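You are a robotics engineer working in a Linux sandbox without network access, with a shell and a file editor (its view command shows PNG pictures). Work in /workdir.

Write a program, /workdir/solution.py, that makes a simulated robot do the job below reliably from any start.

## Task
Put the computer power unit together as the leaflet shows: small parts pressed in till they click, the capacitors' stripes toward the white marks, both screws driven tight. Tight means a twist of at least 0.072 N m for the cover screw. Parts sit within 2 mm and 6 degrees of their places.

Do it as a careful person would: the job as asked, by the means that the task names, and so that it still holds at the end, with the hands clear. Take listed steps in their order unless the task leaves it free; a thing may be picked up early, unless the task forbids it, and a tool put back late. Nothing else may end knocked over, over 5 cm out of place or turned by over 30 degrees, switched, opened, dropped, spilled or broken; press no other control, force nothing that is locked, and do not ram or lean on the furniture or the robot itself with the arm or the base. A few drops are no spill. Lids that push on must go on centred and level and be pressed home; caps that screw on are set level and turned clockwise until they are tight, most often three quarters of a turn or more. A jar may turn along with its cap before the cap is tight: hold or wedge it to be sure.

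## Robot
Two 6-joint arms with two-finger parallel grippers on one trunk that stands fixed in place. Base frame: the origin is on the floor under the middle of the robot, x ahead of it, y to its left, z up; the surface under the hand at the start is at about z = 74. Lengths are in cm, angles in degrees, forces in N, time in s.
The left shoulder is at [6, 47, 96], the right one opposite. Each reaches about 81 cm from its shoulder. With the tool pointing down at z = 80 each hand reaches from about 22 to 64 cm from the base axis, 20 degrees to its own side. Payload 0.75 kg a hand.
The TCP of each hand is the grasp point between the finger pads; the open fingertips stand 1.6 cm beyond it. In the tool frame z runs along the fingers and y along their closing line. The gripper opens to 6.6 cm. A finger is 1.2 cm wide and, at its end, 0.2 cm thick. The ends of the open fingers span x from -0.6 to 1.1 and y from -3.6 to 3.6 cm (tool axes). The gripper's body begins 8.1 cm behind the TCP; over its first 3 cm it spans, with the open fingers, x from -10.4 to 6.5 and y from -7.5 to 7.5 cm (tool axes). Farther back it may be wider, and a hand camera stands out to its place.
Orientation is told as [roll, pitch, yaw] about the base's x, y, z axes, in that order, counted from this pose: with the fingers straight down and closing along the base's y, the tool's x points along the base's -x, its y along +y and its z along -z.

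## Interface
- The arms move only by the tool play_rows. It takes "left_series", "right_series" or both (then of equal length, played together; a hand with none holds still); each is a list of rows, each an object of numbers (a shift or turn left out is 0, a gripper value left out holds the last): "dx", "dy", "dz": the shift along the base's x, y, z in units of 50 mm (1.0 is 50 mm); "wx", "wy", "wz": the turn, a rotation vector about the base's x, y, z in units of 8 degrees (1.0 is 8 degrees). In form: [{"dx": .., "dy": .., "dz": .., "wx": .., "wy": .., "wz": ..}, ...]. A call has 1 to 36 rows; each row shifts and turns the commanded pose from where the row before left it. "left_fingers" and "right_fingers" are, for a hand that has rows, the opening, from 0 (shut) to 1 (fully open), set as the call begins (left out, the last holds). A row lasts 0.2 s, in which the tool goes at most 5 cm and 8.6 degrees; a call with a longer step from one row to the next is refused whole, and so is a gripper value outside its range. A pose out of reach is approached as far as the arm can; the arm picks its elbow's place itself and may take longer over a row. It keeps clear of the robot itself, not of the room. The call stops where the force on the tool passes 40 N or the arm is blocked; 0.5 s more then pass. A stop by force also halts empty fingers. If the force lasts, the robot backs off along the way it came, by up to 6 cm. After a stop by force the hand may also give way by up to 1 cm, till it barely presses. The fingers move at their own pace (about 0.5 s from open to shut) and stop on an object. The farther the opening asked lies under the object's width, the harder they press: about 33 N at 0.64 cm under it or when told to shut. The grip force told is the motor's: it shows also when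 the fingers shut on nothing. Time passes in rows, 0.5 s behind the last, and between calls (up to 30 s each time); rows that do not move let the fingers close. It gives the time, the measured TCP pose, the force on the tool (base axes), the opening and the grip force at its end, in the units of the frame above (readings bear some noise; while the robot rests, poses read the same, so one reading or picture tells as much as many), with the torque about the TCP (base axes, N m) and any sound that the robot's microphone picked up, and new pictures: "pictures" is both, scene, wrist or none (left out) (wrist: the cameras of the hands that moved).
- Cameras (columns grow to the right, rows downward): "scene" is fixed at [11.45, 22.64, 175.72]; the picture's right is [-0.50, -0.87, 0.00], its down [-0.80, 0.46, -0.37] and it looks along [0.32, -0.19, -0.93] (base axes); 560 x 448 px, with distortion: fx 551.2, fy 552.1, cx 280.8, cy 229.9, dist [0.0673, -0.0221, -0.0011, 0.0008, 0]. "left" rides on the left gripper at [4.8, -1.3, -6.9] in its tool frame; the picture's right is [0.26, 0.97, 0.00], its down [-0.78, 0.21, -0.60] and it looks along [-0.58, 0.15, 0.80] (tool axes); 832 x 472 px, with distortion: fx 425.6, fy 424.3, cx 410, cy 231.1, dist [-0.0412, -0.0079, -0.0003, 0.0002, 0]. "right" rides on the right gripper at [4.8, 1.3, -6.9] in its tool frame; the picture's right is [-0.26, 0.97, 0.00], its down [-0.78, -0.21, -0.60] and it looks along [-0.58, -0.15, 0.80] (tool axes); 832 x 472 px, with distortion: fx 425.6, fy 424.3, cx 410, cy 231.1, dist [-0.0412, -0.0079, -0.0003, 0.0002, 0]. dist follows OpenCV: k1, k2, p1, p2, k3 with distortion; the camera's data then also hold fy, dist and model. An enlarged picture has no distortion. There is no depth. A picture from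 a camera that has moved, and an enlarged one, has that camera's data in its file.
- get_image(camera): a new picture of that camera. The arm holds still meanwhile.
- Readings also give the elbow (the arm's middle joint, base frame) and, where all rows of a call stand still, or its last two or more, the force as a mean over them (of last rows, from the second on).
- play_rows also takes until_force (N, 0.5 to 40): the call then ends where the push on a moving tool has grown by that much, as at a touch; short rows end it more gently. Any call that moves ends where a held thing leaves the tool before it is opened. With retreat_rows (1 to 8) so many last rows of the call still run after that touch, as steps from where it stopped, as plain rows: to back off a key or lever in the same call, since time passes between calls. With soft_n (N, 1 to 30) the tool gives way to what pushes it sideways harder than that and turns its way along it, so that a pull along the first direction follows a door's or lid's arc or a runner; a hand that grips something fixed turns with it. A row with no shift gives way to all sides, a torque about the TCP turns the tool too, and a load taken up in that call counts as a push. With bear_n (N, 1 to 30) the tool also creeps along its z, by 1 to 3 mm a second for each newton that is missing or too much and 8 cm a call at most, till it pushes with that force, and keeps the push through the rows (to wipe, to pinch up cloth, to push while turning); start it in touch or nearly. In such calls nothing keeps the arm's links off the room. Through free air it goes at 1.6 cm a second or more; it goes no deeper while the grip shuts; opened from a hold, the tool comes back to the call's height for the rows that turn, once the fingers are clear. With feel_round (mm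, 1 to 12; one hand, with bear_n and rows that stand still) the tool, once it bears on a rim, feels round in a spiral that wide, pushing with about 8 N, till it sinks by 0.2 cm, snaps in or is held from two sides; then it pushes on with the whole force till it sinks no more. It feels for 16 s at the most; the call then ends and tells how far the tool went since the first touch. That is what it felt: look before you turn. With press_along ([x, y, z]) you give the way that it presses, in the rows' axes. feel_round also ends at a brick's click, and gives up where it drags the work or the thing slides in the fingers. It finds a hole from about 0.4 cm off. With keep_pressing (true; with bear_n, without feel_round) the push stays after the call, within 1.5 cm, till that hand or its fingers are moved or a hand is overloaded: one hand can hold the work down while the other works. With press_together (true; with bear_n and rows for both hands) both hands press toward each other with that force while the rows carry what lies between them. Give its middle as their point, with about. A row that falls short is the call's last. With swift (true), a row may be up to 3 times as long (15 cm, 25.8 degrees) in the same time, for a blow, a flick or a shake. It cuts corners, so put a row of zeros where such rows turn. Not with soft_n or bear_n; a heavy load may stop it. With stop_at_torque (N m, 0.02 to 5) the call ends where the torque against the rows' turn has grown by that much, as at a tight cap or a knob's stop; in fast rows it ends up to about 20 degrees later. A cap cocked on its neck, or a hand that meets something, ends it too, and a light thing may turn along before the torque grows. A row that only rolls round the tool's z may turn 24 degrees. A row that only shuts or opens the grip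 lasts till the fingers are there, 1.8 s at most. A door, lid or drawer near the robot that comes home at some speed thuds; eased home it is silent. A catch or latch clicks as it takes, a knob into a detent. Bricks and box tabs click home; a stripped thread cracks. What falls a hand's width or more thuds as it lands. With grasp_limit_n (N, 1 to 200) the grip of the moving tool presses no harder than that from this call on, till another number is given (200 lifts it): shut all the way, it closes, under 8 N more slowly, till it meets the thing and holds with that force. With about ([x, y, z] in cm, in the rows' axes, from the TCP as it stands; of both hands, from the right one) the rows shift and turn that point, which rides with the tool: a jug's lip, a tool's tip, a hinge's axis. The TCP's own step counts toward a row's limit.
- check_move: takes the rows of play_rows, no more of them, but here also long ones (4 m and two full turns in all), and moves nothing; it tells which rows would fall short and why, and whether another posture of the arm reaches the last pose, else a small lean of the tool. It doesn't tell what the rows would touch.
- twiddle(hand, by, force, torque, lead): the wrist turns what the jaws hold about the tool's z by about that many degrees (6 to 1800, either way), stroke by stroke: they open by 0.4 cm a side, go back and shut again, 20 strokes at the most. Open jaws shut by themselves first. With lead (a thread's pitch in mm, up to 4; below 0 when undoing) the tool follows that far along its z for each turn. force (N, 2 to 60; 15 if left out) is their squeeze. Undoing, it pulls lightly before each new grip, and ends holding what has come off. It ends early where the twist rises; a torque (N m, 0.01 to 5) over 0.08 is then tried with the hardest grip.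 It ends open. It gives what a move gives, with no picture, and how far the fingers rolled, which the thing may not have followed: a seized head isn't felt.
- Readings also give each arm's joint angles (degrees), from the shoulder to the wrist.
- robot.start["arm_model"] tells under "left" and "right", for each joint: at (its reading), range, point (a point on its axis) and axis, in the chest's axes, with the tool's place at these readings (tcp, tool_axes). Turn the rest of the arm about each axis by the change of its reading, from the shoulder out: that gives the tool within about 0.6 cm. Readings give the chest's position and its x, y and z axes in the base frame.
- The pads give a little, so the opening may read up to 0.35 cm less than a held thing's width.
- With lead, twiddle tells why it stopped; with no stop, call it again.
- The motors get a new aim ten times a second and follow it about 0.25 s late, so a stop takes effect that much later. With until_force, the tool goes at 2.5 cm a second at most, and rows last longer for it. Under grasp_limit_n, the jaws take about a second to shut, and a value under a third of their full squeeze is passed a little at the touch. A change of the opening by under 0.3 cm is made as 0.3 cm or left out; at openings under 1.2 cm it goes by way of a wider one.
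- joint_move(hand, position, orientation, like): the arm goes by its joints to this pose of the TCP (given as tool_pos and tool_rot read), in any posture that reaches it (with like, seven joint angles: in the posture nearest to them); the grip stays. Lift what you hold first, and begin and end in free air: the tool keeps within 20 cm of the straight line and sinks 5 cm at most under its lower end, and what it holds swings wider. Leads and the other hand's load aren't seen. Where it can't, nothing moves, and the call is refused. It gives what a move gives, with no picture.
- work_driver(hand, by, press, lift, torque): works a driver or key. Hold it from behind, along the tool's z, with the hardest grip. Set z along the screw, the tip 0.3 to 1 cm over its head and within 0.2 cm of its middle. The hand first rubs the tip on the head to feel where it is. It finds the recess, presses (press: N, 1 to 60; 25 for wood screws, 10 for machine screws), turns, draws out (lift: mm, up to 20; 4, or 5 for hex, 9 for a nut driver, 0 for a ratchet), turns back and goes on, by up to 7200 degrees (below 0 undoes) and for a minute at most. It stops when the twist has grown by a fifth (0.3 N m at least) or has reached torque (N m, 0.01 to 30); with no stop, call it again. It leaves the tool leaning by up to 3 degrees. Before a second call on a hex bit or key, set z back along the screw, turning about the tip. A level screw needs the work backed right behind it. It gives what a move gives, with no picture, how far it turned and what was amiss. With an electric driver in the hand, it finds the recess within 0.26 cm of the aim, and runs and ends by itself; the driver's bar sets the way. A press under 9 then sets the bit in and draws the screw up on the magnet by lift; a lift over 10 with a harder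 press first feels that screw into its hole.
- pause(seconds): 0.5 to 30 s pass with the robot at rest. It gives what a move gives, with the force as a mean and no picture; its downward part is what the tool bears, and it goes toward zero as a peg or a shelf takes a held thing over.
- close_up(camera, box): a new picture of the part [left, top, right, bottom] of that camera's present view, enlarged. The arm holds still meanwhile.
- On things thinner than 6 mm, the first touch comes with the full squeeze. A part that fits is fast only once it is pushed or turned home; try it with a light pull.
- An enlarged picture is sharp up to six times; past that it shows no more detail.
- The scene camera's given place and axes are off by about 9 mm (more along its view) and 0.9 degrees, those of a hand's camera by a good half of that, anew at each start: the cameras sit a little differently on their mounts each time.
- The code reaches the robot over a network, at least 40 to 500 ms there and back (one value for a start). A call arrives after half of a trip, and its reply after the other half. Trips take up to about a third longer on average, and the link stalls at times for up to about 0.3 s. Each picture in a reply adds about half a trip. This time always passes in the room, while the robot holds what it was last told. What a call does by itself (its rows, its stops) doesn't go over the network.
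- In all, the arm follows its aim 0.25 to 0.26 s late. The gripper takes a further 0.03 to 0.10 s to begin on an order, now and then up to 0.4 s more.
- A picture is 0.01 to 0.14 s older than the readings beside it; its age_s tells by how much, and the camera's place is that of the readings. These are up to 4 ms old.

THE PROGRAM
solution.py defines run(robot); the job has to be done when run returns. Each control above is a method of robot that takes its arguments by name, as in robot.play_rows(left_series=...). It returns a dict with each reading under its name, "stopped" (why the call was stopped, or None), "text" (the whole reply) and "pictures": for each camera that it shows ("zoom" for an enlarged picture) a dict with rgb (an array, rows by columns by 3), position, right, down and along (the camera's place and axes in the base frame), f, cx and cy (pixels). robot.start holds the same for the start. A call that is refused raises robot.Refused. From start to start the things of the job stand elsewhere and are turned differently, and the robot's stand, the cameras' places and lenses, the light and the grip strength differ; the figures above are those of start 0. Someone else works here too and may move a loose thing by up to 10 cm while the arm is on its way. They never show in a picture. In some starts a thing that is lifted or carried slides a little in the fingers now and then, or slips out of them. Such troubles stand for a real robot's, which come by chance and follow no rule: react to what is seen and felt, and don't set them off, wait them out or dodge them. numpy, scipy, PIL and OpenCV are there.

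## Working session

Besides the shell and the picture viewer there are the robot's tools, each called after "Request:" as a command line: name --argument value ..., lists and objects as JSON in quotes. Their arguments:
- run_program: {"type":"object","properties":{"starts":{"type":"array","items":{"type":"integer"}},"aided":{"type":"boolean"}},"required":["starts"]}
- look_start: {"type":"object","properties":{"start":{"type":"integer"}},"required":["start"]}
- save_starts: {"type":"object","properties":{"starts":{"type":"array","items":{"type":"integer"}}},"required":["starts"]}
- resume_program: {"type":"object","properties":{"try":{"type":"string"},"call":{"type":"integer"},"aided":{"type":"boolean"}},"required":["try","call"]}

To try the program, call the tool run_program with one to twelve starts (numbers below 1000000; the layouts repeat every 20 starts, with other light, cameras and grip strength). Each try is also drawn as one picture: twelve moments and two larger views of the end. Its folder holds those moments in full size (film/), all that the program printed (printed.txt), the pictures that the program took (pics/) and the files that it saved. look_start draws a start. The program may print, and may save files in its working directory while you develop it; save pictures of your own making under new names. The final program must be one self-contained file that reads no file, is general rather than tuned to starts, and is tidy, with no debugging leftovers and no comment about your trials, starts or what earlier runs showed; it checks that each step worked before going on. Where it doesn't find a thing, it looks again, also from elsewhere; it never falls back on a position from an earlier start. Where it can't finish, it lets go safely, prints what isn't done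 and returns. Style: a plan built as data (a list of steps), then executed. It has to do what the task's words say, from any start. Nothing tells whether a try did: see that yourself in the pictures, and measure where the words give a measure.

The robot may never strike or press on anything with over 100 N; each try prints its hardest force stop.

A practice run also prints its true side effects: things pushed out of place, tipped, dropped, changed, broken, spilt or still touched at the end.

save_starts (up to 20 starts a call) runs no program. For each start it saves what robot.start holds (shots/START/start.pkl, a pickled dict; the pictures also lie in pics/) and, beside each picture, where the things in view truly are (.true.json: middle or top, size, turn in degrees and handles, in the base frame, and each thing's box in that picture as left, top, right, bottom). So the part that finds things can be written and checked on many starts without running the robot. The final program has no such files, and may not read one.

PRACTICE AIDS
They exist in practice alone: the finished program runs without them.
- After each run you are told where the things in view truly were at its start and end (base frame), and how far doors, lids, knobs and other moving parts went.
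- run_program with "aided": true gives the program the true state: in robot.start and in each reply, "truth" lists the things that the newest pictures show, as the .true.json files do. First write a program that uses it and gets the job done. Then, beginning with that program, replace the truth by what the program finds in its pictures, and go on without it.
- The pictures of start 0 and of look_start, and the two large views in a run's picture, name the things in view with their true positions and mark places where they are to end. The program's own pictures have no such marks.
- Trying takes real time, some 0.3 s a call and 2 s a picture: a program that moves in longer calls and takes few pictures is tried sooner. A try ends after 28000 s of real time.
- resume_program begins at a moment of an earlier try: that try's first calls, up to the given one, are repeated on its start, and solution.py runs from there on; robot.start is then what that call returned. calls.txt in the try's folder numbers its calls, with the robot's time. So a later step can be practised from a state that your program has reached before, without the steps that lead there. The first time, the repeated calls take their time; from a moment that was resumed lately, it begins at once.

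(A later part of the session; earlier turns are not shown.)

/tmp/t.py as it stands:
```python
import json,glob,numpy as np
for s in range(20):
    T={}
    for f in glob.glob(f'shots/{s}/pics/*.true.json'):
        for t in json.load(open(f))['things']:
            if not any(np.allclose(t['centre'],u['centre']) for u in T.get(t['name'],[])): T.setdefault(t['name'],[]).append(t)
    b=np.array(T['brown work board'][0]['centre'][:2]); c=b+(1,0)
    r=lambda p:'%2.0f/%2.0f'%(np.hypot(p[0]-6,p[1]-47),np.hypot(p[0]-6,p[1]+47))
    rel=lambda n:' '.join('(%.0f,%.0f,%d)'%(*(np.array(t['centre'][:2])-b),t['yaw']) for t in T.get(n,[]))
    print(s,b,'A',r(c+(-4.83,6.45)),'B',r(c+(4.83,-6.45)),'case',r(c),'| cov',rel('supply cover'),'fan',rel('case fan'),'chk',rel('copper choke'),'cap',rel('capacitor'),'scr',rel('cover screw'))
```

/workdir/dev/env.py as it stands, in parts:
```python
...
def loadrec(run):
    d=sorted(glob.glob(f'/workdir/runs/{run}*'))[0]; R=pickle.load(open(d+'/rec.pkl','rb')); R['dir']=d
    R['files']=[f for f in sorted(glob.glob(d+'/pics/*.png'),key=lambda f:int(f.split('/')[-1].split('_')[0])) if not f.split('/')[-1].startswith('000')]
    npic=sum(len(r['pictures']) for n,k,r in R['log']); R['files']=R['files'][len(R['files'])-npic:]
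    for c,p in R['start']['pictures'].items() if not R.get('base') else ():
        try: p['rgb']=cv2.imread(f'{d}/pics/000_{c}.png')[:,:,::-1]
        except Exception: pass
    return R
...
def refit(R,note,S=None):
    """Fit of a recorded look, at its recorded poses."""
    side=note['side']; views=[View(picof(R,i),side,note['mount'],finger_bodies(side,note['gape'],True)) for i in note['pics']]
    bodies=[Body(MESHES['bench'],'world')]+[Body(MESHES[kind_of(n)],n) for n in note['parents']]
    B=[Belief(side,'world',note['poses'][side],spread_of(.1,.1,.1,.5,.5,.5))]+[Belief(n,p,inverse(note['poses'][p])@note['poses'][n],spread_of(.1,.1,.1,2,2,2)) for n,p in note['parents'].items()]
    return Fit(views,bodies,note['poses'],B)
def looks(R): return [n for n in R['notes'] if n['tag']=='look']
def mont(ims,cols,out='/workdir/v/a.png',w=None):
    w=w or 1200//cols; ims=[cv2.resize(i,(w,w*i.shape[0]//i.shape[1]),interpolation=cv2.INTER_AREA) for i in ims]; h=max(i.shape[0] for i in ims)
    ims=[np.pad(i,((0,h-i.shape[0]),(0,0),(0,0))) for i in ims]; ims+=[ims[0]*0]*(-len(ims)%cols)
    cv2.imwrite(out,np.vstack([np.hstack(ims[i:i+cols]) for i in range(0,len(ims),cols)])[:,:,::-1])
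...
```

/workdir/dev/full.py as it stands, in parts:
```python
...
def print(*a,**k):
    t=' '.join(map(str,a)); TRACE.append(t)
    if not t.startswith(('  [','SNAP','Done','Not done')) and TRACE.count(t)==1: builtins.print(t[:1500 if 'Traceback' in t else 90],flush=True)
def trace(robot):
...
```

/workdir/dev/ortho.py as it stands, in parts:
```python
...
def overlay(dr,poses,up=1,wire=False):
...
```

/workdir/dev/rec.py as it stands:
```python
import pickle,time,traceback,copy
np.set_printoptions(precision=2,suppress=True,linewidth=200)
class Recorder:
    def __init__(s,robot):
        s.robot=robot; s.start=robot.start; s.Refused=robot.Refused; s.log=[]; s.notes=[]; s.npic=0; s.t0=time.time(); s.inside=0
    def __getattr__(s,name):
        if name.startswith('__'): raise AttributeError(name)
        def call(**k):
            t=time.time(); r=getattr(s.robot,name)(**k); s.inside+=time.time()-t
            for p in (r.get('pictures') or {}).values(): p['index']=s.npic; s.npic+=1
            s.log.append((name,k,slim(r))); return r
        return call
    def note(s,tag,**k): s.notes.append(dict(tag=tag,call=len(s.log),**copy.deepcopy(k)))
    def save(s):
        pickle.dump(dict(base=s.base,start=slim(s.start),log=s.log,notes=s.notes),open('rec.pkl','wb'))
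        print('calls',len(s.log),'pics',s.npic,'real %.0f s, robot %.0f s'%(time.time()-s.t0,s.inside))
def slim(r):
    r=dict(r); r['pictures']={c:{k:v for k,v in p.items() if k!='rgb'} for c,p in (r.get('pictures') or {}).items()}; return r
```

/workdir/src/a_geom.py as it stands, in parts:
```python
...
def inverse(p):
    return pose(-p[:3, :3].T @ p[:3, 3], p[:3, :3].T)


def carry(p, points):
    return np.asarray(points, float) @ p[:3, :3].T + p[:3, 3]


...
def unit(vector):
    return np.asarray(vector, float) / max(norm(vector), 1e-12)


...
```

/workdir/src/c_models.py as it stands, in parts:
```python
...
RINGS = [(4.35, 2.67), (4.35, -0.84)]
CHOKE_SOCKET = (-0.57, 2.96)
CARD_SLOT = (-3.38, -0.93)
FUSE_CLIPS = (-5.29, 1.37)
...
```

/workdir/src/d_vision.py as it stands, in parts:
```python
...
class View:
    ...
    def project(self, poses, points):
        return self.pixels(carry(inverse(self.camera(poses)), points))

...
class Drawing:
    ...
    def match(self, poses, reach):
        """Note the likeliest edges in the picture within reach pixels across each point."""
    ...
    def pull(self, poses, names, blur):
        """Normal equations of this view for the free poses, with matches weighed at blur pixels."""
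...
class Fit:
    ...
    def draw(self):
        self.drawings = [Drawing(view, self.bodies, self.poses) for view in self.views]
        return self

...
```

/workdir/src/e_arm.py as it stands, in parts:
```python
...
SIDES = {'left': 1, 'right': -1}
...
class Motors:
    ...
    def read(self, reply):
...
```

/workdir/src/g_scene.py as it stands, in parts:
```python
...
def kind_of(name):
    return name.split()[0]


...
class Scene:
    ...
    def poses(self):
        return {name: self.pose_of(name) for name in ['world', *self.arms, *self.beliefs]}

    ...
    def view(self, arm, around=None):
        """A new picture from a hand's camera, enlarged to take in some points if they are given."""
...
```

```bash
cd /workdir; export OMP_NUM_THREADS=1 OPENBLAS_NUM_THREADS=1; rm -f v/a.png; cat > /tmp/a.py <<'E'
exec(open('/workdir/dev/t.py').read())
ims=[]
def zoomin(R,n,name):
    f=refit(R,n).draw()
    for d in f.drawings: d.match(f.poses,4*d.view.zoom); d.pull(f.poses,f.names,0.8)
    im=overlay(f.drawings[-1],f.poses); v=f.views[-1]
    px=v.project(f.poses,carry(f.poses[name],np.array([[0,0,0.4]])))[0]
    M=np.float32([[1,0,200-px[0]],[0,1,150-px[1]]]); return cv2.warpAffine(im,M,(400,300))
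for s,pics in ((24,(199,201,203,211)),(25,(252,254,256,260)),(23,(277,279,281,283)),(26,(233,235,237,241))):
    R=loadrec('039_start%d'%s)
    for n in looks(R):
        if n['pics'][-1] in pics:
            name=[k for k,p in n['parents'].items() if p in SIDES][0]
            ims.append(zoomin(R,n,name))
mont(ims,4,w=400)
E
python3 /tmp/a.py;  awk '/Done: put on the cover/{f=1} f' runs/039_start24/trace.txt | grep -v "turned" | cut -c1-150 | sed -n 12,45p
```

```text
  [641 t1228] look rz reg 0.71/121 screw 1 0.86/59 (-13.66 -0.79 3.14|68 -47 -59) pic 196
  [641 t1228] picked screw 1 opening 0.77
  [643 t1238] travel right (-4.97 6.01 12.47|-151 -20 -81) q [ 74  55  54 -63  53 -90] cpu 0.1
  [645 t1238] look rwz reg 0.76/1131 screw 1 0.85/49 (-4.81 6.40 10.66|-1 -1 105) pic 198
  [647 t1244] trim left [-0.02 -0.01 -0.22  0.43  0.45  0.14]
  [648 t1244] look rz reg 0.84/248 screw 1 0.88/32 (-4.82 6.51 9.08|-1 0 105) pic 199
  [654 t1254] trim left [ 0.01  0.04  0.03  0.91 -0.06  0.48]
  [656 t1257] trim left [-0.02  0.12  0.06  0.07  0.24  0.22]
  [657 t1257] look rz reg 0.84/286 screw 1 0.86/29 (-4.83 6.33 8.73|-0 -0 105) pic 200
  [660 t1262] trim left [-0.02  0.01 -0.13 -0.29  0.46  0.17]
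  [661 t1265] lower left [-0.06 -0.15 -0.73 -0.12  0.82 -0.51] F [-2.1 -4.2  4.9]
  [662 t1265] look rz reg 0.85/266 screw 1 0.89/29 (-4.75 6.58 8.71|-1 -1 106) pic 201
  [663 t1267] trim left [ 0.03  0.1   0.17  0.87 -0.01 -0.31]
  [664 t1267] look rz reg 0.86/289 screw 1 0.91/29 (-4.88 6.32 8.56|-1 0 106) pic 202
  [669 t1276] trim left [-0.    0.   -0.06 -0.62  0.55 -0.11]
  [670 t1278] lower left [-0.12 -0.25 -0.75 -0.97  1.09 -0.44] F [-2.3 -9.   3.8]
  [671 t1278] look rz reg 0.85/278 screw 1 0.91/30 (-4.77 6.65 8.71|-0 -1 106) pic 203
  [675 t1286] trim left [-0.05 -0.14  0.01 -0.37  0.75 -0.2 ]
  [676 t1286] look rz reg 0.84/276 screw 1 0.91/30 (-4.72 6.60 8.73|1 0 106) pic 204
  [678 t1290] trim left [-0.03 -0.02  0.   -0.08 -0.73 -0.01]
  [679 t1292] lower left [-0.11 -0.15 -0.76 -0.54 -0.42 -0.1 ] F [ -3.7 -10.4   5.4]
  [680 t1292] look rz reg 0.84/275 screw 1 0.91/31 (-4.61 6.65 8.72|1 -0 105) pic 205
  [681 t1294] trim left [-0.1   0.07 -0.13 -0.42 -0.31  0.19]
  [682 t1294] look rz reg 0.85/288 screw 1 0.90/29 (-4.83 6.43 8.89|1 -0 105) pic 206
  [687 t1303] trim left [ 0.05 -0.   -0.13 -0.21 -0.11  0.03]
  [688 t1306] lower left [-0.05 -0.28 -0.76 -0.48  0.76 -0.25] F [2.1 3.9 6.1]
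  [689 t1306] look rz reg 0.85/295 screw 1 0.91/29 (-4.91 6.76 8.73|0 -1 106) pic 207
  [692 t1311] trim left [-0.05 -0.05 -0.21 -0.57  0.87 -0.12]
  [693 t1311] look rz reg 0.86/289 screw 1 0.90/31 (-4.78 6.61 8.96|-0 -1 105) pic 208
  [703 t1328] trim left [-0.2  -0.01  0.21 -0.2  -0.8   0.44]
  [704 t1330] lower left [-0.24 -0.04 -0.56  0.26 -0.69 -0.1 ] F [ 2.5 -1.3  7.9]
  [705 t1330] look rz reg 0.85/280 screw 1 0.84/29 (-4.55 6.60 8.47|0 0 105) pic 209
  [706 t1332] trim left [ 0.09 -0.07  0.25 -0.39 -0.   -0.33]
  [707 t1332] look rz reg 0.85/300 screw 1 0.89/28 (-4.83 6.48 8.48|0 -0 106) pic 210
```

View /workdir/v/a.png

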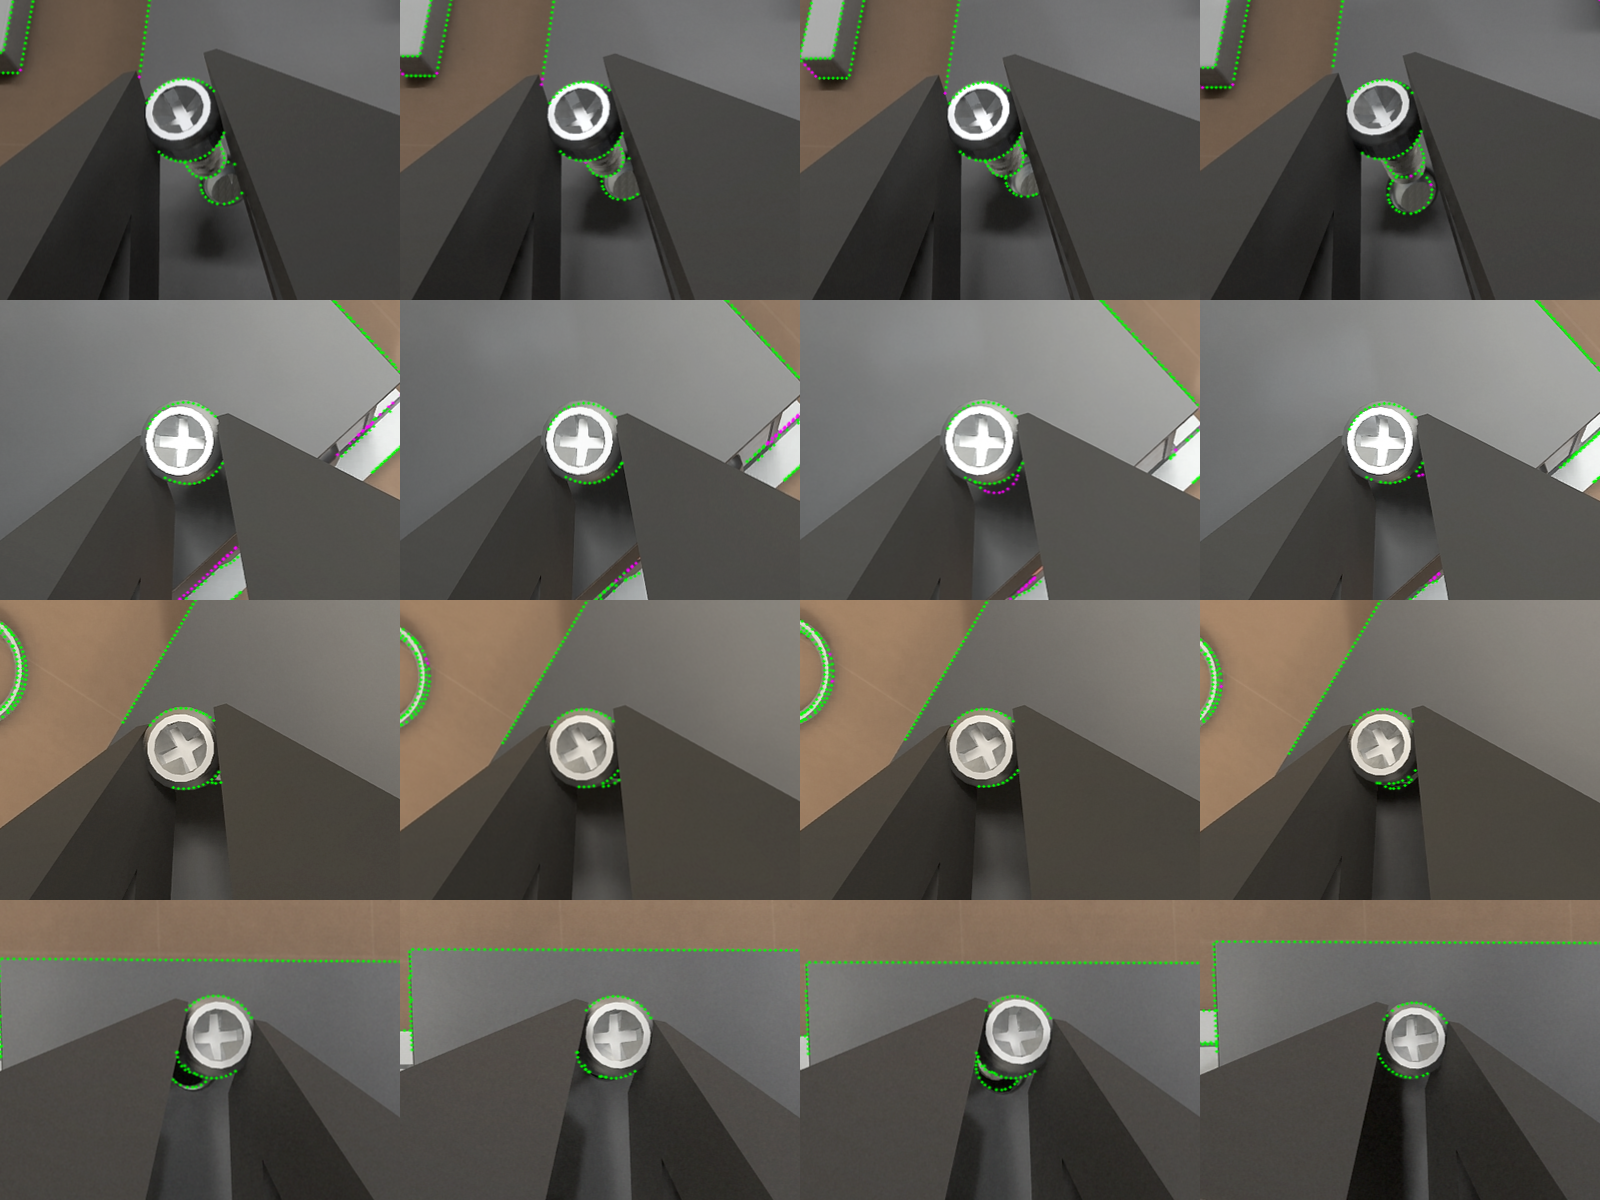

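```bash
cd /workdir; for s in 20 28; do echo == $s; awk '/Done: press in the fuse/{f=1} f' runs/039_start$s/trace.txt | grep -v "trim left\|turned" | cut -c1-150 | head -48; done
```

```text
== 20
Done: press in the fuse.
  [188 t311] travel left (0.04 30.08 18.89|-28 -154 -6) q [18 24 83 -2 97 -1] cpu 0.1
  [189 t311] look lw reg 0.83/433 pic 61
  [190 t311] look lz reg 0.86/391 choke 0.71/141 (-0.63 33.58 0.66|91 25 26) pic 62
  [192 t311] PLAN choke left lean 37>56 w2.7 final False to (4.90 32.70 0.00|0 0 -40) cpu 12
  [193 t328] travel left (1.63 31.08 4.88|-70 -128 -23) q [ 25  44  82 -20  87 -24] cpu 0.1
  [195 t328] look lwz reg 0.82/787 choke 0.80/240 (-0.66 33.54 0.71|91 25 26) pic 64
  [199 t335] look lz reg 0.84/449 choke 0.78/161 (-0.67 33.52 0.73|91 25 26) pic 65
  [203 t343] look lz reg 0.87/322 choke 0.77/257 (-0.72 33.55 3.37|93 25 26) pic 66
  [203 t343] picked choke opening 2.55
  [204 t350] travel left (5.52 33.48 5.35|127 59 -70) q [  -5   56   67   36  102 -142] cpu 0.1
  [206 t350] look lwz reg 0.58/1364 choke 0.80/323 (4.02 32.59 2.29|-3 1 -40) pic 68
  [213 t363] look lwz reg 0.62/1639 choke 0.66/342 (3.93 32.70 0.03|1 -0 -42) pic 70
  [215 t369] travel left (6.89 32.42 20.29|-115 -101 -11) q [ 21  32  68 -21 100 -75] cpu 0.1
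  [216 t369] look lw reg 0.73/447 pic 71
  [217 t369] look lz reg 0.85/386 choke 0.80/106 (3.96 32.72 0.05|-1 0 -41) pic 72
  [219 t369] PLAN choke left lean 14>15 w2.7 final True to (0.36 3.54 1.13|-0 0 0) cpu 0
  [220 t378] travel left (5.00 32.55 7.13|-69 152 8) q [ 18  24 107 -18  45  80] cpu 0.1
  [222 t378] look lwz reg 0.82/663 choke 0.76/245 (3.99 32.78 0.06|0 0 -41) pic 74
  [225 t384] look lz reg 0.82/315 choke 0.75/157 (3.99 32.77 0.05|1 1 -41) pic 75
  [231 t396] look lz reg 0.83/219 choke 0.75/220 (3.56 32.89 2.66|2 1 -41) pic 76
  [231 t396] picked choke opening 2.55
  [232 t402] travel left (0.63 3.46 7.13|-120 120 13) q [ 50  52  54 -10  84 143] cpu 0.2
  [234 t402] look lwz reg 0.73/2572 choke 0.80/226 (-0.29 3.41 3.89|1 -0 0) pic 78
  [236 t405] look lz reg 0.76/1405 choke 0.75/84 (-0.70 3.66 1.90|1 0 0) pic 79
  [244 t419] lower left [-0.08  0.13 -0.4   0.5   0.33  0.94] F [ 0.2 -1.1  4.5]
  [245 t419] look lz reg 0.78/1302 choke 0.65/50 (-0.59 3.44 1.53|-1 -0 -1) pic 80
  [253 t433] PLAY left False: stops so far: 1, the hardest at 54 N | stopped in row 7 (left hand): the force on the tool passed its limit at 54 N (the
  [254 t434] pressed clicks 1
  [257 t445] travel left (0.80 3.76 8.30|-0 -180 1) q [45 43 67  0 69 46] cpu 0.1
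  [259 t445] look lwz reg 0.65/2053 choke 0.32/131 (-0.88 4.80 0.65|-9 -3 -2) pic 82
Setback: the choke is not where it was.
  [261 t452] travel left (-1.18 7.00 20.74|31 -154 25) q [34 29 72 27 82 53] cpu 0.1
  [262 t452] look lw reg 0.70/1301 pic 83
  [263 t452] look lz reg 0.75/1830 choke 0.50/74 (-0.88 4.90 0.63|-9 -3 -2) pic 84
  [265 t452] PLAN choke left lean 29>38 w2.7 final False to (-11.10 3.70 0.00|0 0 -40) cpu 4
  [267 t466] travel left (0.18 4.22 7.30|-114 -112 -32) q [ 53  61  39 -21 100 -37] cpu 0.1
  [269 t466] look lwz reg 0.73/1776 choke 0.50/96 (-0.91 4.95 0.63|-9 -4 -4) pic 86
Setback: the choke is not where it was.
  [271 t473] travel left (-2.03 5.93 20.43|-124 -104 -27) q [ 53  43  46 -19 106 -48] cpu 0.1
  [272 t473] look lw reg 0.73/1179 pic 87
  [273 t473] look lz reg 0.78/1764 choke 0.53/123 (-0.90 4.87 0.68|-9 -3 -2) pic 88
  [275 t473] PLAN choke right lean 29>38 w2.7 final False to (-10.60 10.60 0.00|0 0 -40) cpu 5
  [279 t497] travel right (0.09 4.20 7.65|-114 -111 -33) q [ 52  61  38  19  56 136] cpu 0.2
  [281 t497] look rwz reg 0.69/2057 choke 0.46/141 (-0.73 5.20 0.68|-9 -3 -3) pic 90
Setback: the choke is not where it was.
  [284 t505] travel right (-1.24 1.83 22.11|-105 -114 -48) q [ 52  38  58  21  50 127] cpu 0.1
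  [285 t505] look rw reg 0.73/1212 pic 91
== 28
Done: press in the fuse.
  [167 t284] travel left (-1.59 0.72 17.82|59 -149 30) q [43 49 43 21 77 79] cpu 0.1
  [168 t284] look lw reg 0.76/1257 pic 56
  [169 t284] spotted choke (-14.47 -0.58 0.75|89 33 30)
  [171 t284] PLAN choke right lean 0>0 w2.7 final False to (-10.47 -16.83 0.75|54 -94 -89) cpu 12
  [174 t314] travel right (-13.36 -2.17 5.23|163 -77 0) q [ 59  47  67  -2  65 -69] cpu 0.2
  [176 t314] look rwz reg 0.82/1348 choke 0.79/277 (-15.49 -0.55 0.69|90 32 30) pic 59
  [179 t320] look rz reg 0.82/578 choke 0.75/159 (-15.48 -0.53 0.69|91 32 30) pic 60
  [194 t344] look rz reg 0.84/108 choke 0.73/228 (-15.63 -0.66 3.09|90 32 30) pic 61
  [194 t344] picked choke opening 2.54
  [195 t352] travel right (-12.24 -15.92 4.02|-46 -174 -0) q [ 48  30 102  -1  47  79] cpu 0.1
  [197 t352] look rwz reg 0.81/593 choke 0.78/373 (-11.75 -16.82 2.99|55 -94 -87) pic 63
  [203 t362] look rwz reg 0.84/547 choke 0.82/290 (-11.56 -16.89 0.80|54 -94 -87) pic 65
  [205 t366] travel right (-10.39 -14.47 18.57|-54 -148 -11) q [38 24 84 22 77 73] cpu 0.1
  [206 t366] look rw reg 0.78/610 pic 66
  [207 t366] look rz reg 0.89/395 choke 0.75/159 (-11.57 -16.90 0.80|54 -93 -87) pic 67
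  [209 t366] PLAN choke right lean 48>45 w2.7 final False to (-12.80 -4.60 0.00|0 0 60) cpu 11
  [211 t390] travel right (-13.39 -15.33 5.34|148 -38 66) q [ 70  38 102 -56  65 -45] cpu 0.1
  [213 t390] look rwz reg 0.81/787 choke 0.82/263 (-11.57 -16.90 0.85|55 -93 -88) pic 69
  [216 t396] look rz reg 0.83/372 choke 0.79/182 (-11.57 -16.89 0.84|54 -94 -88) pic 70
  [223 t408] look rz reg 0.84/115 choke 0.73/264 (-11.64 -16.92 3.71|57 -95 -87) pic 71
  [223 t408] picked choke opening 2.54
  [225 t421] travel right (-13.61 -4.33 5.33|35 130 -15) q [ 74  51  71 -47  76 123] cpu 0.1
  [227 t421] look rwz reg 0.66/1780 choke 0.58/378 (-13.88 -4.78 2.09|0 1 61) pic 73
  [233 t431] look rwz reg 0.68/1871 choke 0.72/336 (-13.66 -4.43 -0.04|-0 -1 60) pic 75
  [235 t437] travel right (-10.83 -3.06 20.82|-80 -137 -17) q [ 48  32  66  21  73 105] cpu 0.1
  [236 t437] look rw reg 0.78/708 pic 76
  [237 t437] look rz reg 0.85/770 choke 0.83/135 (-13.69 -4.35 -0.06|-1 -1 60) pic 77
  [239 t437] PLAN choke left lean 7>7 w1.1 final True to (0.42 3.50 1.23|-0 -0 -180) cpu 0
  [242 t453] travel left (-12.48 -4.02 7.39|87 -150 6) q [ 60  54  50   2  72 115] cpu 0.1
  [244 t453] look lwz reg 0.81/766 choke 0.72/206 (-13.71 -4.45 -0.07|1 -0 61) pic 79
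  [247 t458] look lz reg 0.84/246 choke 0.71/109 (-13.72 -4.43 -0.07|2 -1 61) pic 80
  [256 t474] look lz reg 0.87/132 choke 0.79/125 (-13.70 -4.41 2.80|3 -2 61) pic 81
  [256 t474] picked choke opening 0.88
  [258 t486] travel left (0.11 3.18 8.37|-179 2 -15) q [  50   57   42  -12   75 -132] cpu 0.1
  [260 t486] look lwz reg 0.73/1639 choke 0.70/156 (-0.37 3.20 4.40|-1 0 180) pic 83
  [264 t493] look lz reg 0.74/816 choke 0.77/81 (-0.50 3.59 2.07|0 -1 -179) pic 84
  [274 t510] lower left [-0.2   0.15 -0.39  0.61  0.39  0.56] F [-9.4 11.1  2.1]
  [275 t510] look lz reg 0.75/640 choke 0.77/78 (-0.34 3.39 1.56|-1 1 180) pic 85
  [283 t524] PLAY left False: stops so far: 1, the hardest at 45 N | stopped in row 7 (left hand): the force on the tool passed its limit at 45 N (the
  [284 t525] pressed clicks 1
  [287 t536] travel left (0.68 3.46 8.63|110 130 -11) q [ 45  54  47   3  69 -41] cpu 0.1
  [289 t536] look lwz reg 0.71/2827 choke 0.47/215 (-0.32 3.49 1.05|-4 3 -179) pic 87
Setback: the choke is not where it was.
  [291 t545] travel left (-0.74 4.22 21.61|59 -148 32) q [39 42 48 23 79 77] cpu 0.1
  [292 t545] look lw reg 0.75/1221 pic 88
  [293 t545] look lz reg 0.74/1926 choke 0.71/136 (-0.35 3.62 1.22|4 0 180) pic 89
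  [295 t545] PLAN choke left lean 5>8 w1.1 final True to (0.50 3.59 1.20|-0 0 180) cpu 0
```

```bash
cd /workdir; export OMP_NUM_THREADS=1 OPENBLAS_NUM_THREADS=1; rm -f v/a.png; cat > /tmp/a.py <<'E'
exec(open('/workdir/dev/t.py').read())
import re
SE={'fuse':(*FUSE_CLIPS,1.07),'choke':(*CHOKE_SOCKET,0.08),'card':(*CARD_SLOT,.15),'capacitor 1':(*RINGS[1],.08),'capacitor 2':(*RINGS[0],.08)}
out={k:[] for k in ('fuse','choke','card','capacitor')}
for d in sorted(glob.glob('runs/037_*')+glob.glob('runs/039_*')):
    R=loadrec(d[5:]); N={n['call']:n for n in looks(R)}
    lines=open(d+'/trace.txt').read().split('\n'); last=None; clicks=0; lows=0
    for l in lines:
        m=re.match(r'\s+\[(\d+) ',l)
        if not m: continue
        c=int(m[1])
        if 'picked' in l: lows=0
        if 'lower left' in l: low=l.split('left ')[1][:22]; lows+=1
        if ' look ' in l and c in N: last=N[c]
        if 'pressed clicks' in l:
            k=int(l.split()[-1]); held=[n for n,p in last['parents'].items() if p in SIDES]
            if held and held[0] in SE:
                P=last['poses']; T=inverse(P['board'])@P[held[0]]; cam=(P[last['side']]@last['mount'])[:3,3]; ray=unit(cam-P[held[0]][:3,3])
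                # force at click
                out[kind_of(held[0])].append('%s %s miss %s tilt %.0f ray %.0f lows %d %s %s pic %d'%(d[5:],last['side'][0],np.round(T[:3,3]-SE[held[0]],2),math.degrees(math.acos(T[2,2])),math.degrees(math.acos(ray[2])),lows,low,'CLICK' if k>clicks else '--- NO',last['pics'][-1]))
            elif not held: out['choke'].append('%s   push_home %s'%(d[5:],k>clicks)) if 0 else None
            clicks=k if 1 else clicks
for k,v in out.items():
    if k in('fuse','choke'):
        print(k)
        for l in v: print('  ',l)
E
python3 /tmp/a.py
```

```text
fuse
   037_start15 l miss [0.04 0.   0.49] tilt 2 ray 25 lows 1 [-0.06  0.08 -0.49 -0. CLICK pic 80
   037_start5 l miss [ 0.06 -0.13  0.51] tilt 0 ray 27 lows 1 [-0.04  0.12 -0.44 -0. CLICK pic 87
   037_start9 l miss [-0.02 -0.07  0.55] tilt 1 ray 27 lows 1 [-0.04  0.04 -0.46  0. --- NO pic 62
   039_start20 l miss [ 0.02 -0.13  0.44] tilt 2 ray 38 lows 1 [-0.11  0.12 -0.46  1. --- NO pic 56
   039_start23 l miss [ 0.02 -0.1   0.39] tilt 1 ray 37 lows 1 [-0.08  0.09 -0.42  0. --- NO pic 58
   039_start24 l miss [ 0.02 -0.02  0.48] tilt 1 ray 36 lows 1 [-0.06  0.12 -0.46 -0. CLICK pic 52
   039_start25 l miss [ 0.04 -0.08  0.27] tilt 0 ray 24 lows 1 [ 0.01  0.09 -0.28 -0. CLICK pic 53
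   039_start26 l miss [ 0.02 -0.1   0.48] tilt 0 ray 38 lows 1 [ 0.01  0.11 -0.56  0. --- NO pic 58
   039_start27 l miss [ 0.06 -0.15  0.51] tilt 1 ray 29 lows 1 [-0.1   0.18 -0.53 -0. CLICK pic 55
   039_start28 l miss [ 0.03 -0.04  0.47] tilt 1 ray 32 lows 1 [-0.01  0.09 -0.45  0. CLICK pic 53
   039_start29 l miss [ 0.05 -0.12  0.38] tilt 1 ray 32 lows 1 [-0.08  0.07 -0.42  0. CLICK pic 54
   039_start30 l miss [ 0.04 -0.11  0.39] tilt 1 ray 27 lows 1 [-0.04  0.12 -0.37  0. CLICK pic 60
   039_start31 l miss [ 0.03 -0.11  0.43] tilt 1 ray 38 lows 1 [-0.08  0.15 -0.49 -0. --- NO pic 53
choke
   037_start15 l miss [-0.01 -0.05  0.14] tilt 1 ray 19 lows 1 [ 0.12  0.14 -0.16 -0. CLICK pic 100
   037_start5 l miss [0.06 0.03 0.11] tilt 1 ray 26 lows 1 [-0.14  0.01 -0.12 -0. CLICK pic 116
   037_start9 l miss [-0.01 -0.07  0.1 ] tilt 1 ray 15 lows 1 [-0.15  0.1  -0.11 -0. --- NO pic 88
   039_start20 l miss [ 0.04 -0.22  0.41] tilt 1 ray 35 lows 1 [-0.08  0.13 -0.4   0. --- NO pic 80
   039_start23 l miss [-0.01 -0.08  0.17] tilt 0 ray 19 lows 1 [-0.02  0.06 -0.13 -0. CLICK pic 92
   039_start24 l miss [-0.04 -0.04  0.14] tilt 1 ray 17 lows 1 [ 0.    0.   -0.12 -0. CLICK pic 84
   039_start25 l miss [ 0.01 -0.08  0.1 ] tilt 0 ray 15 lows 1 [ 0.01  0.02 -0.1  -0. CLICK pic 85
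   039_start26 l miss [-0.08 -0.    0.34] tilt 1 ray 18 lows 1 [ 0.07  0.1  -0.43 -0. --- NO pic 82
   039_start27 l miss [-0.04 -0.07  0.12] tilt 1 ray 20 lows 1 [-0.01 -0.01 -0.11 -0. CLICK pic 87
   039_start28 l miss [ 0.23 -0.15  0.4 ] tilt 1 ray 18 lows 1 [-0.2   0.15 -0.39  0. --- NO pic 85
   039_start29 l miss [ 0.16 -0.18  0.37] tilt 1 ray 16 lows 1 [-0.18  0.14 -0.45  0. CLICK pic 76
   039_start30 l miss [ 0.03 -0.08  0.15] tilt 1 ray 19 lows 1 [-0.09  0.01 -0.12 -0. CLICK pic 82
   039_start31 l miss [-0.22 -0.09  0.16] tilt 0 ray 20 lows 1 [ 0.21  0.14 -0.19  0. --- NO pic 77
```

```bash
cd /workdir; for s in 26 31; do echo == $s; awk '/picked fuse/{f=1} /Done: press in the choke/{f=0} f' runs/039_start$s/trace.txt | grep -v "trim left\|turned\|travel" | cut -c1-135 | grep -v "look .. reg [0-9./]* pic" | tail -42; done; grep -n "def fuse_solids" -A14 src/c_models.py;  sed -n 95,108p src/c_models.py
```

```text
== 26
  [160 t264] look lwz reg 0.75/1683 fuse 0.65/81 (-5.19 1.70 5.08|-0 -1 -0) pic 56
  [163 t269] look lz reg 0.71/872 fuse 0.75/52 (-5.22 1.82 3.05|0 -0 -0) pic 57
  [169 t280] lower left [ 0.01  0.11 -0.56  0.32 -0.37  0.61] F [-4.   8.2  6.8]
  [170 t280] look lz reg 0.72/840 fuse 0.82/53 (-5.29 1.81 2.66|-0 -0 -1) pic 58
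  [177 t291] PLAY left False: stops so far: 1, the hardest at 40 N | stopped in row 7 (left hand): the force on the tool passed its lim
  [178 t292] pressed clicks 0
  [184 t313] look rwz reg 0.67/2163 fuse 0.77/242 (-5.35 1.76 1.98|-1 1 -1) pic 60
  [187 t320] lower left [-0.24 -0.38 -0.73 -0.88  0.68 -0.42] F [-1.2 -3.8  7.6]
  [195 t332] pressed clicks 0
  [199 t336] look rwz reg 0.68/2312 fuse 0.78/243 (-5.36 1.79 2.04|-1 2 -1) pic 62
  [199 t336] sits_right True (-5.33 1.21 0.89|-1 2 -0)
SNAP s3 call 199
Done: press in the fuse.
  [204 t348] look lz reg 0.85/447 choke 0.71/185 (-6.79 33.68 0.89|95 6 5) pic 64
  [206 t348] PLAN choke left lean 37>57 w2.7 final False to (-4.80 32.40 0.00|0 0 0) cpu 15
  [209 t369] look lwz reg 0.85/898 choke 0.80/248 (-6.82 33.67 0.93|94 5 5) pic 66
  [211 t373] look lz reg 0.86/342 choke 0.81/156 (-6.81 33.66 0.95|94 5 5) pic 67
  [218 t385] look lz reg 0.86/195 choke 0.81/243 (-6.78 33.72 3.57|95 5 5) pic 68
  [218 t385] picked choke opening 2.55
  [222 t395] look lwz reg 0.71/1874 choke 0.82/317 (-5.59 32.38 2.42|0 -0 0) pic 70
  [228 t405] look lwz reg 0.71/1816 choke 0.76/342 (-5.68 32.52 0.14|3 1 1) pic 72
  [232 t414] look lz reg 0.88/486 choke 0.85/111 (-5.71 32.57 0.16|2 0 -0) pic 74
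  [234 t414] PLAN choke left lean 6>7 w2.7 final True to (0.45 3.50 1.21|0 0 180) cpu 0
  [238 t429] look lwz reg 0.83/545 choke 0.77/201 (-5.67 32.57 0.18|1 0 -0) pic 76
  [241 t435] look lz reg 0.82/362 choke 0.72/125 (-5.66 32.56 0.19|1 1 -0) pic 77
  [247 t447] look lz reg 0.85/188 choke 0.75/206 (-6.00 32.75 2.98|2 2 -0) pic 78
  [247 t447] picked choke opening 2.55
  [251 t458] look lwz reg 0.76/2152 choke 0.75/248 (-0.50 3.70 3.66|0 -0 180) pic 80
  [253 t461] look lz reg 0.74/1078 choke 0.70/132 (-0.51 3.55 2.16|0 0 180) pic 81
  [257 t469] lower left [ 0.07  0.1  -0.43 -0.3  -0.09  0.48] F [-7.7 10.6  2.6]
  [258 t469] look lz reg 0.72/1076 choke 0.61/120 (-0.69 3.58 1.54|1 -1 180) pic 82
  [265 t480] PLAY left False: stops so far: 2, the hardest at 40 N | stopped in row 8 (left hand): the force on the tool passed its lim
  [266 t482] PLAY left False: stops so far: 3, the hardest at 59 N | stopped in row 7 (left hand): the force on the tool passed its lim
  [267 t483] pressed clicks 0
  [272 t494] look lwz reg 0.72/2049 choke 0.65/170 (-0.61 3.64 0.92|-1 -1 178) pic 84
  [275 t502] lower left [-0.04 -0.01 -0.64  0.07 -0.09  0.48] F [-6.6  8.2  8.7]
  [282 t512] PLAY left False: stops so far: 4, the hardest at 59 N | stopped in row 7 (left hand): the force on the tool passed its lim
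  [283 t514] PLAY left False: stops so far: 5, the hardest at 59 N | stopped in row 6 (left hand): the force on the tool passed its lim
  [284 t515] pressed clicks 0
  [288 t519] look lwz reg 0.71/2128 choke 0.62/158 (-0.57 3.61 0.90|-2 -1 178) pic 86
  [288 t519] sits_right True (-0.54 2.96 -0.20|-2 -2 178)
SNAP s4 call 288
== 31
  [167 t284] lower left [-0.01 -0.03 -0.62 -0.11  0.11  0.23] F [-5.3  6.2 11.5]
  [171 t289] PLAY left True: heard: snap | stops so far: 1, the hardest at 46 N
  [172 t290] pressed clicks 1
  [176 t295] look lwz reg 0.77/2717 fuse 0.87/230 (-5.25 1.94 2.09|-1 -0 -0) pic 57
  [176 t295] sits_right True (-5.24 1.29 0.97|-1 -0 -0)
SNAP s3 call 176
Done: press in the fuse.
  [180 t303] look lz reg 0.83/391 choke 0.57/161 (4.22 32.56 0.67|55 -95 -93) pic 59
  [182 t303] PLAN choke left lean 48>45 w2.7 final False to (1.00 33.40 0.00|0 0 -20) cpu 15
  [186 t329] look lwz reg 0.76/707 choke 0.57/238 (4.18 32.59 0.70|54 -95 -93) pic 61
  [188 t333] look lz reg 0.76/323 choke 0.54/166 (4.18 32.59 0.71|54 -96 -93) pic 62
  [193 t342] look lz reg 0.74/298 choke 0.33/263 (4.46 32.70 4.08|57 -97 -93) pic 63
  [193 t342] picked choke opening 2.51
  [197 t354] look lwz reg 0.61/1127 choke 0.41/386 (-0.49 33.30 1.80|-4 1 -20) pic 65
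  [204 t367] look lwz reg 0.63/1404 choke 0.73/205 (-1.51 33.97 -0.06|3 -10 -22) pic 67
  [207 t373] FORGET screw 2
  [208 t373] look lz reg 0.87/353 choke 0.72/191 (-1.61 33.82 -0.08|-1 -9 -21) pic 69
  [210 t373] PLAN choke left lean 11>8 w2.7 final True to (0.45 3.59 1.21|0 -0 180) cpu 0
  [214 t386] look lwz reg 0.87/458 choke 0.68/185 (-1.62 33.85 -0.08|-0 -9 -22) pic 71
  [218 t393] look lz reg 0.88/242 choke 0.70/113 (-1.70 33.88 -0.11|-0 -7 -22) pic 72
  [226 t407] look lz reg 0.84/152 choke 0.59/206 (-1.42 33.81 2.93|-1 -6 -22) pic 73
  [226 t407] picked choke opening 2.55
  [230 t417] look lwz reg 0.75/2153 choke 0.57/255 (-0.48 3.64 3.83|-1 -0 -180) pic 75
  [232 t420] look lz reg 0.70/1079 choke 0.68/126 (-0.64 3.73 2.11|-2 -0 -180) pic 76
  [243 t439] lower left [ 0.21  0.14 -0.19  0.21 -0.33  0.21] F [-1.4  0.9  3.3]
  [244 t439] look lz reg 0.67/992 choke 0.66/104 (-0.80 3.49 1.33|1 1 180) pic 77
  [252 t452] PLAY left False: stops so far: 2, the hardest at 49 N | stopped in row 7 (left hand): the force on the tool passed its lim
  [253 t454] pressed clicks 1
  [258 t467] look lwz reg 0.71/2019 choke 0.70/118 (-0.87 3.64 0.44|0 -1 178) pic 79
  [269 t486] PLAY left True: heard: snap | stops so far: 2, the hardest at 49 N
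  [271 t490] lower left [-0.06 -0.13 -0.83 -0.75 -0.19 -0.12] F [-5.7  8.2 32.2]
  [273 t493] PLAY left False: stops so far: 3, the hardest at 49 N | stopped in row 3 (left hand): the force on the tool passed its lim
  [274 t494] PLAY left False: stops so far: 4, the hardest at 49 N | stopped in row 4 (left hand): the force on the tool passed its lim
  [275 t496] PLAY left False: stops so far: 5, the hardest at 49 N | stopped in row 4 (left hand): the force on the tool passed its lim
  [276 t497] PLAY left False: stops so far: 6, the hardest at 50 N | stopped in row 4 (left hand): the force on the tool passed its lim
  [277 t498] PLAY left False: stops so far: 7, the hardest at 50 N | stopped in row 4 (left hand): the force on the tool passed its lim
  [278 t500] PLAY left False: stops so far: 8, the hardest at 50 N | stopped in row 6 (left hand): the force on the tool passed its lim
  [279 t502] PLAY left False: stops so far: 9, the hardest at 59 N | stopped in row 5 (left hand): the force on the tool passed its lim
  [280 t503] pressed clicks 2
  [284 t508] look lwz reg 0.74/2412 choke 0.70/165 (-0.82 3.61 0.45|0 -2 179) pic 81
  [284 t508] sits_right False (-0.85 2.99 -0.62|-0 -2 179)
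SNAP s4 call 284
113:def fuse_solids():
114-    end = post(0, 0, 0.32, (0.98, 1.71), 'steel', 16)
115-    solids = post(0, 0, 0.31, (-0.98, 0.98), 'ivory', 16) + end + placed(end, rotation=180 * X)
116-    return placed(solids, rotation=90 * X)
117-
118-
119-def choke_solids():
120-    angles = np.linspace(-np.pi, np.pi, 11)
121-    ring = lathe([(0.88 + 0.48 * np.cos(a), 0.53 * np.sin(a)) for a in angles], 'copper', sides=20)
122-    return box((-1.1, 1.1), (-0.71, 0.71), (0, 0.6), 'black') + placed(ring, (0, 0, 1.95), 90 * X)
123-
124-
125-def card_solids():
126-    solids = box((-0.09, 0.09), (-1.8, 1.8), (0.61, 4.63), 'green') + box((-0.09, 0.09), (-1.76, 1.76), (0, 0.61), 'brass')
127-    for y in (-0.8, 0.8):
    solids += tray(CHOKE_SOCKET, [(1.38, 0.91, 0), (1.41, 1.01, 0.63), (1.41, 0.9, 0.63), (1.18, 0.76, 0.06)], 'ivory')
    solids += tray(CARD_SLOT, [(0.39, 1.77, 0), (0.42, 1.92, 0.71), (0.42, 1.92, 0.71), (0.13, 1.72, 0.05)], 'ivory')
    clip = twice(leaf(0.25, [(0.38, 0.51, 0), (0.38, 0.51, 1.12), (0.44, 0.53, 1.32)], 'brass'))
    stop = leaf(0.3, [(1.71, 1.81, 0), (1.71, 1.81, 1.0), (1.74, 1.83, 1.24)], 'brass')
    solids += placed(twice(placed(clip, (0, 1.3, 0)) + placed(stop, rotation=90 * Z)), (*FUSE_CLIPS, 0))
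    solids += rounded_box((-1.55, 1.37), (-1.75, 0.47), (0.53, 3.93), 0.150, 'yellow')
    solids += rounded_box((-1.22, 0.98), (-2.12, 0.83), (0.24, 3.86), 0.100, 'slate')
    solids += box((-1.36, 1.16), (-2.13, 0.76), (0, 0.42), 'black')
    solids += box((-4.57, 4.66), (-3.83, -3.55), (0, 4.22), 'steel')
    for x in np.linspace(-4.48, 4.58, 12):
        solids += box((x - 0.090, x + 0.090), (-4.54, -3.86), (0, 4.2), 'steel')
    for x in (-1.21, 1.22):
        solids += box((x - 0.48, x + 0.48), (-3.51, -3.18), (0.31, 2.01), 'black')
    for x, y in ((-5.29, -1.84), (-4.99, -2.84)):
```

```bash
cd /workdir; export OMP_NUM_THREADS=1 OPENBLAS_NUM_THREADS=1; rm -f v/a.png; cat >> dev/t.py <<'E'
def zoomin(R,n,name,at=(0,0,0.4),size=(400,300),k=-1,scale=1.0,dots=True):
    f=refit(R,n).draw()
    for d in f.drawings: d.match(f.poses,4*d.view.zoom); d.pull(f.poses,f.names,0.8)
    v=f.views[k]; im=overlay(f.drawings[k],f.poses) if dots else v.rgb
    px=v.project(f.poses,carry(f.poses[name],np.array([at],float)))[0]
    M=np.float32([[scale,0,size[0]/2-px[0]*scale],[0,scale,size[1]/2-px[1]*scale]]); return cv2.warpAffine(im,M,size,flags=cv2.INTER_AREA)
def note_of(R,pic): return [n for n in looks(R) if pic in n['pics']][-1]
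E
cat > /tmp/a.py <<'E'
exec(open('/workdir/dev/t.py').read())
ims=[]
for s,pics in ((20,(79,80,82)),(28,(84,85,87)),(26,(81,82,86)),(31,(63,77,81))):
    R=loadrec('039_start%d'%s)
    print(s,[(i,l) for i,(n,k,r) in enumerate(R['log'][:300]) for l in r.get('text','').split('\n') if 'heard' in l])
    for p in pics: ims.append(zoomin(R,note_of(R,p),'choke',(0,0,1.5),(520,400),scale=1.0))
mont(ims,3,w=520)
E
python3 /tmp/a.py
```

```text
20 [(180, 'heard: snap')]
28 [(159, 'heard: snap')]
26 []
31 [(170, 'heard: snap'), (268, 'heard: snap')]
```

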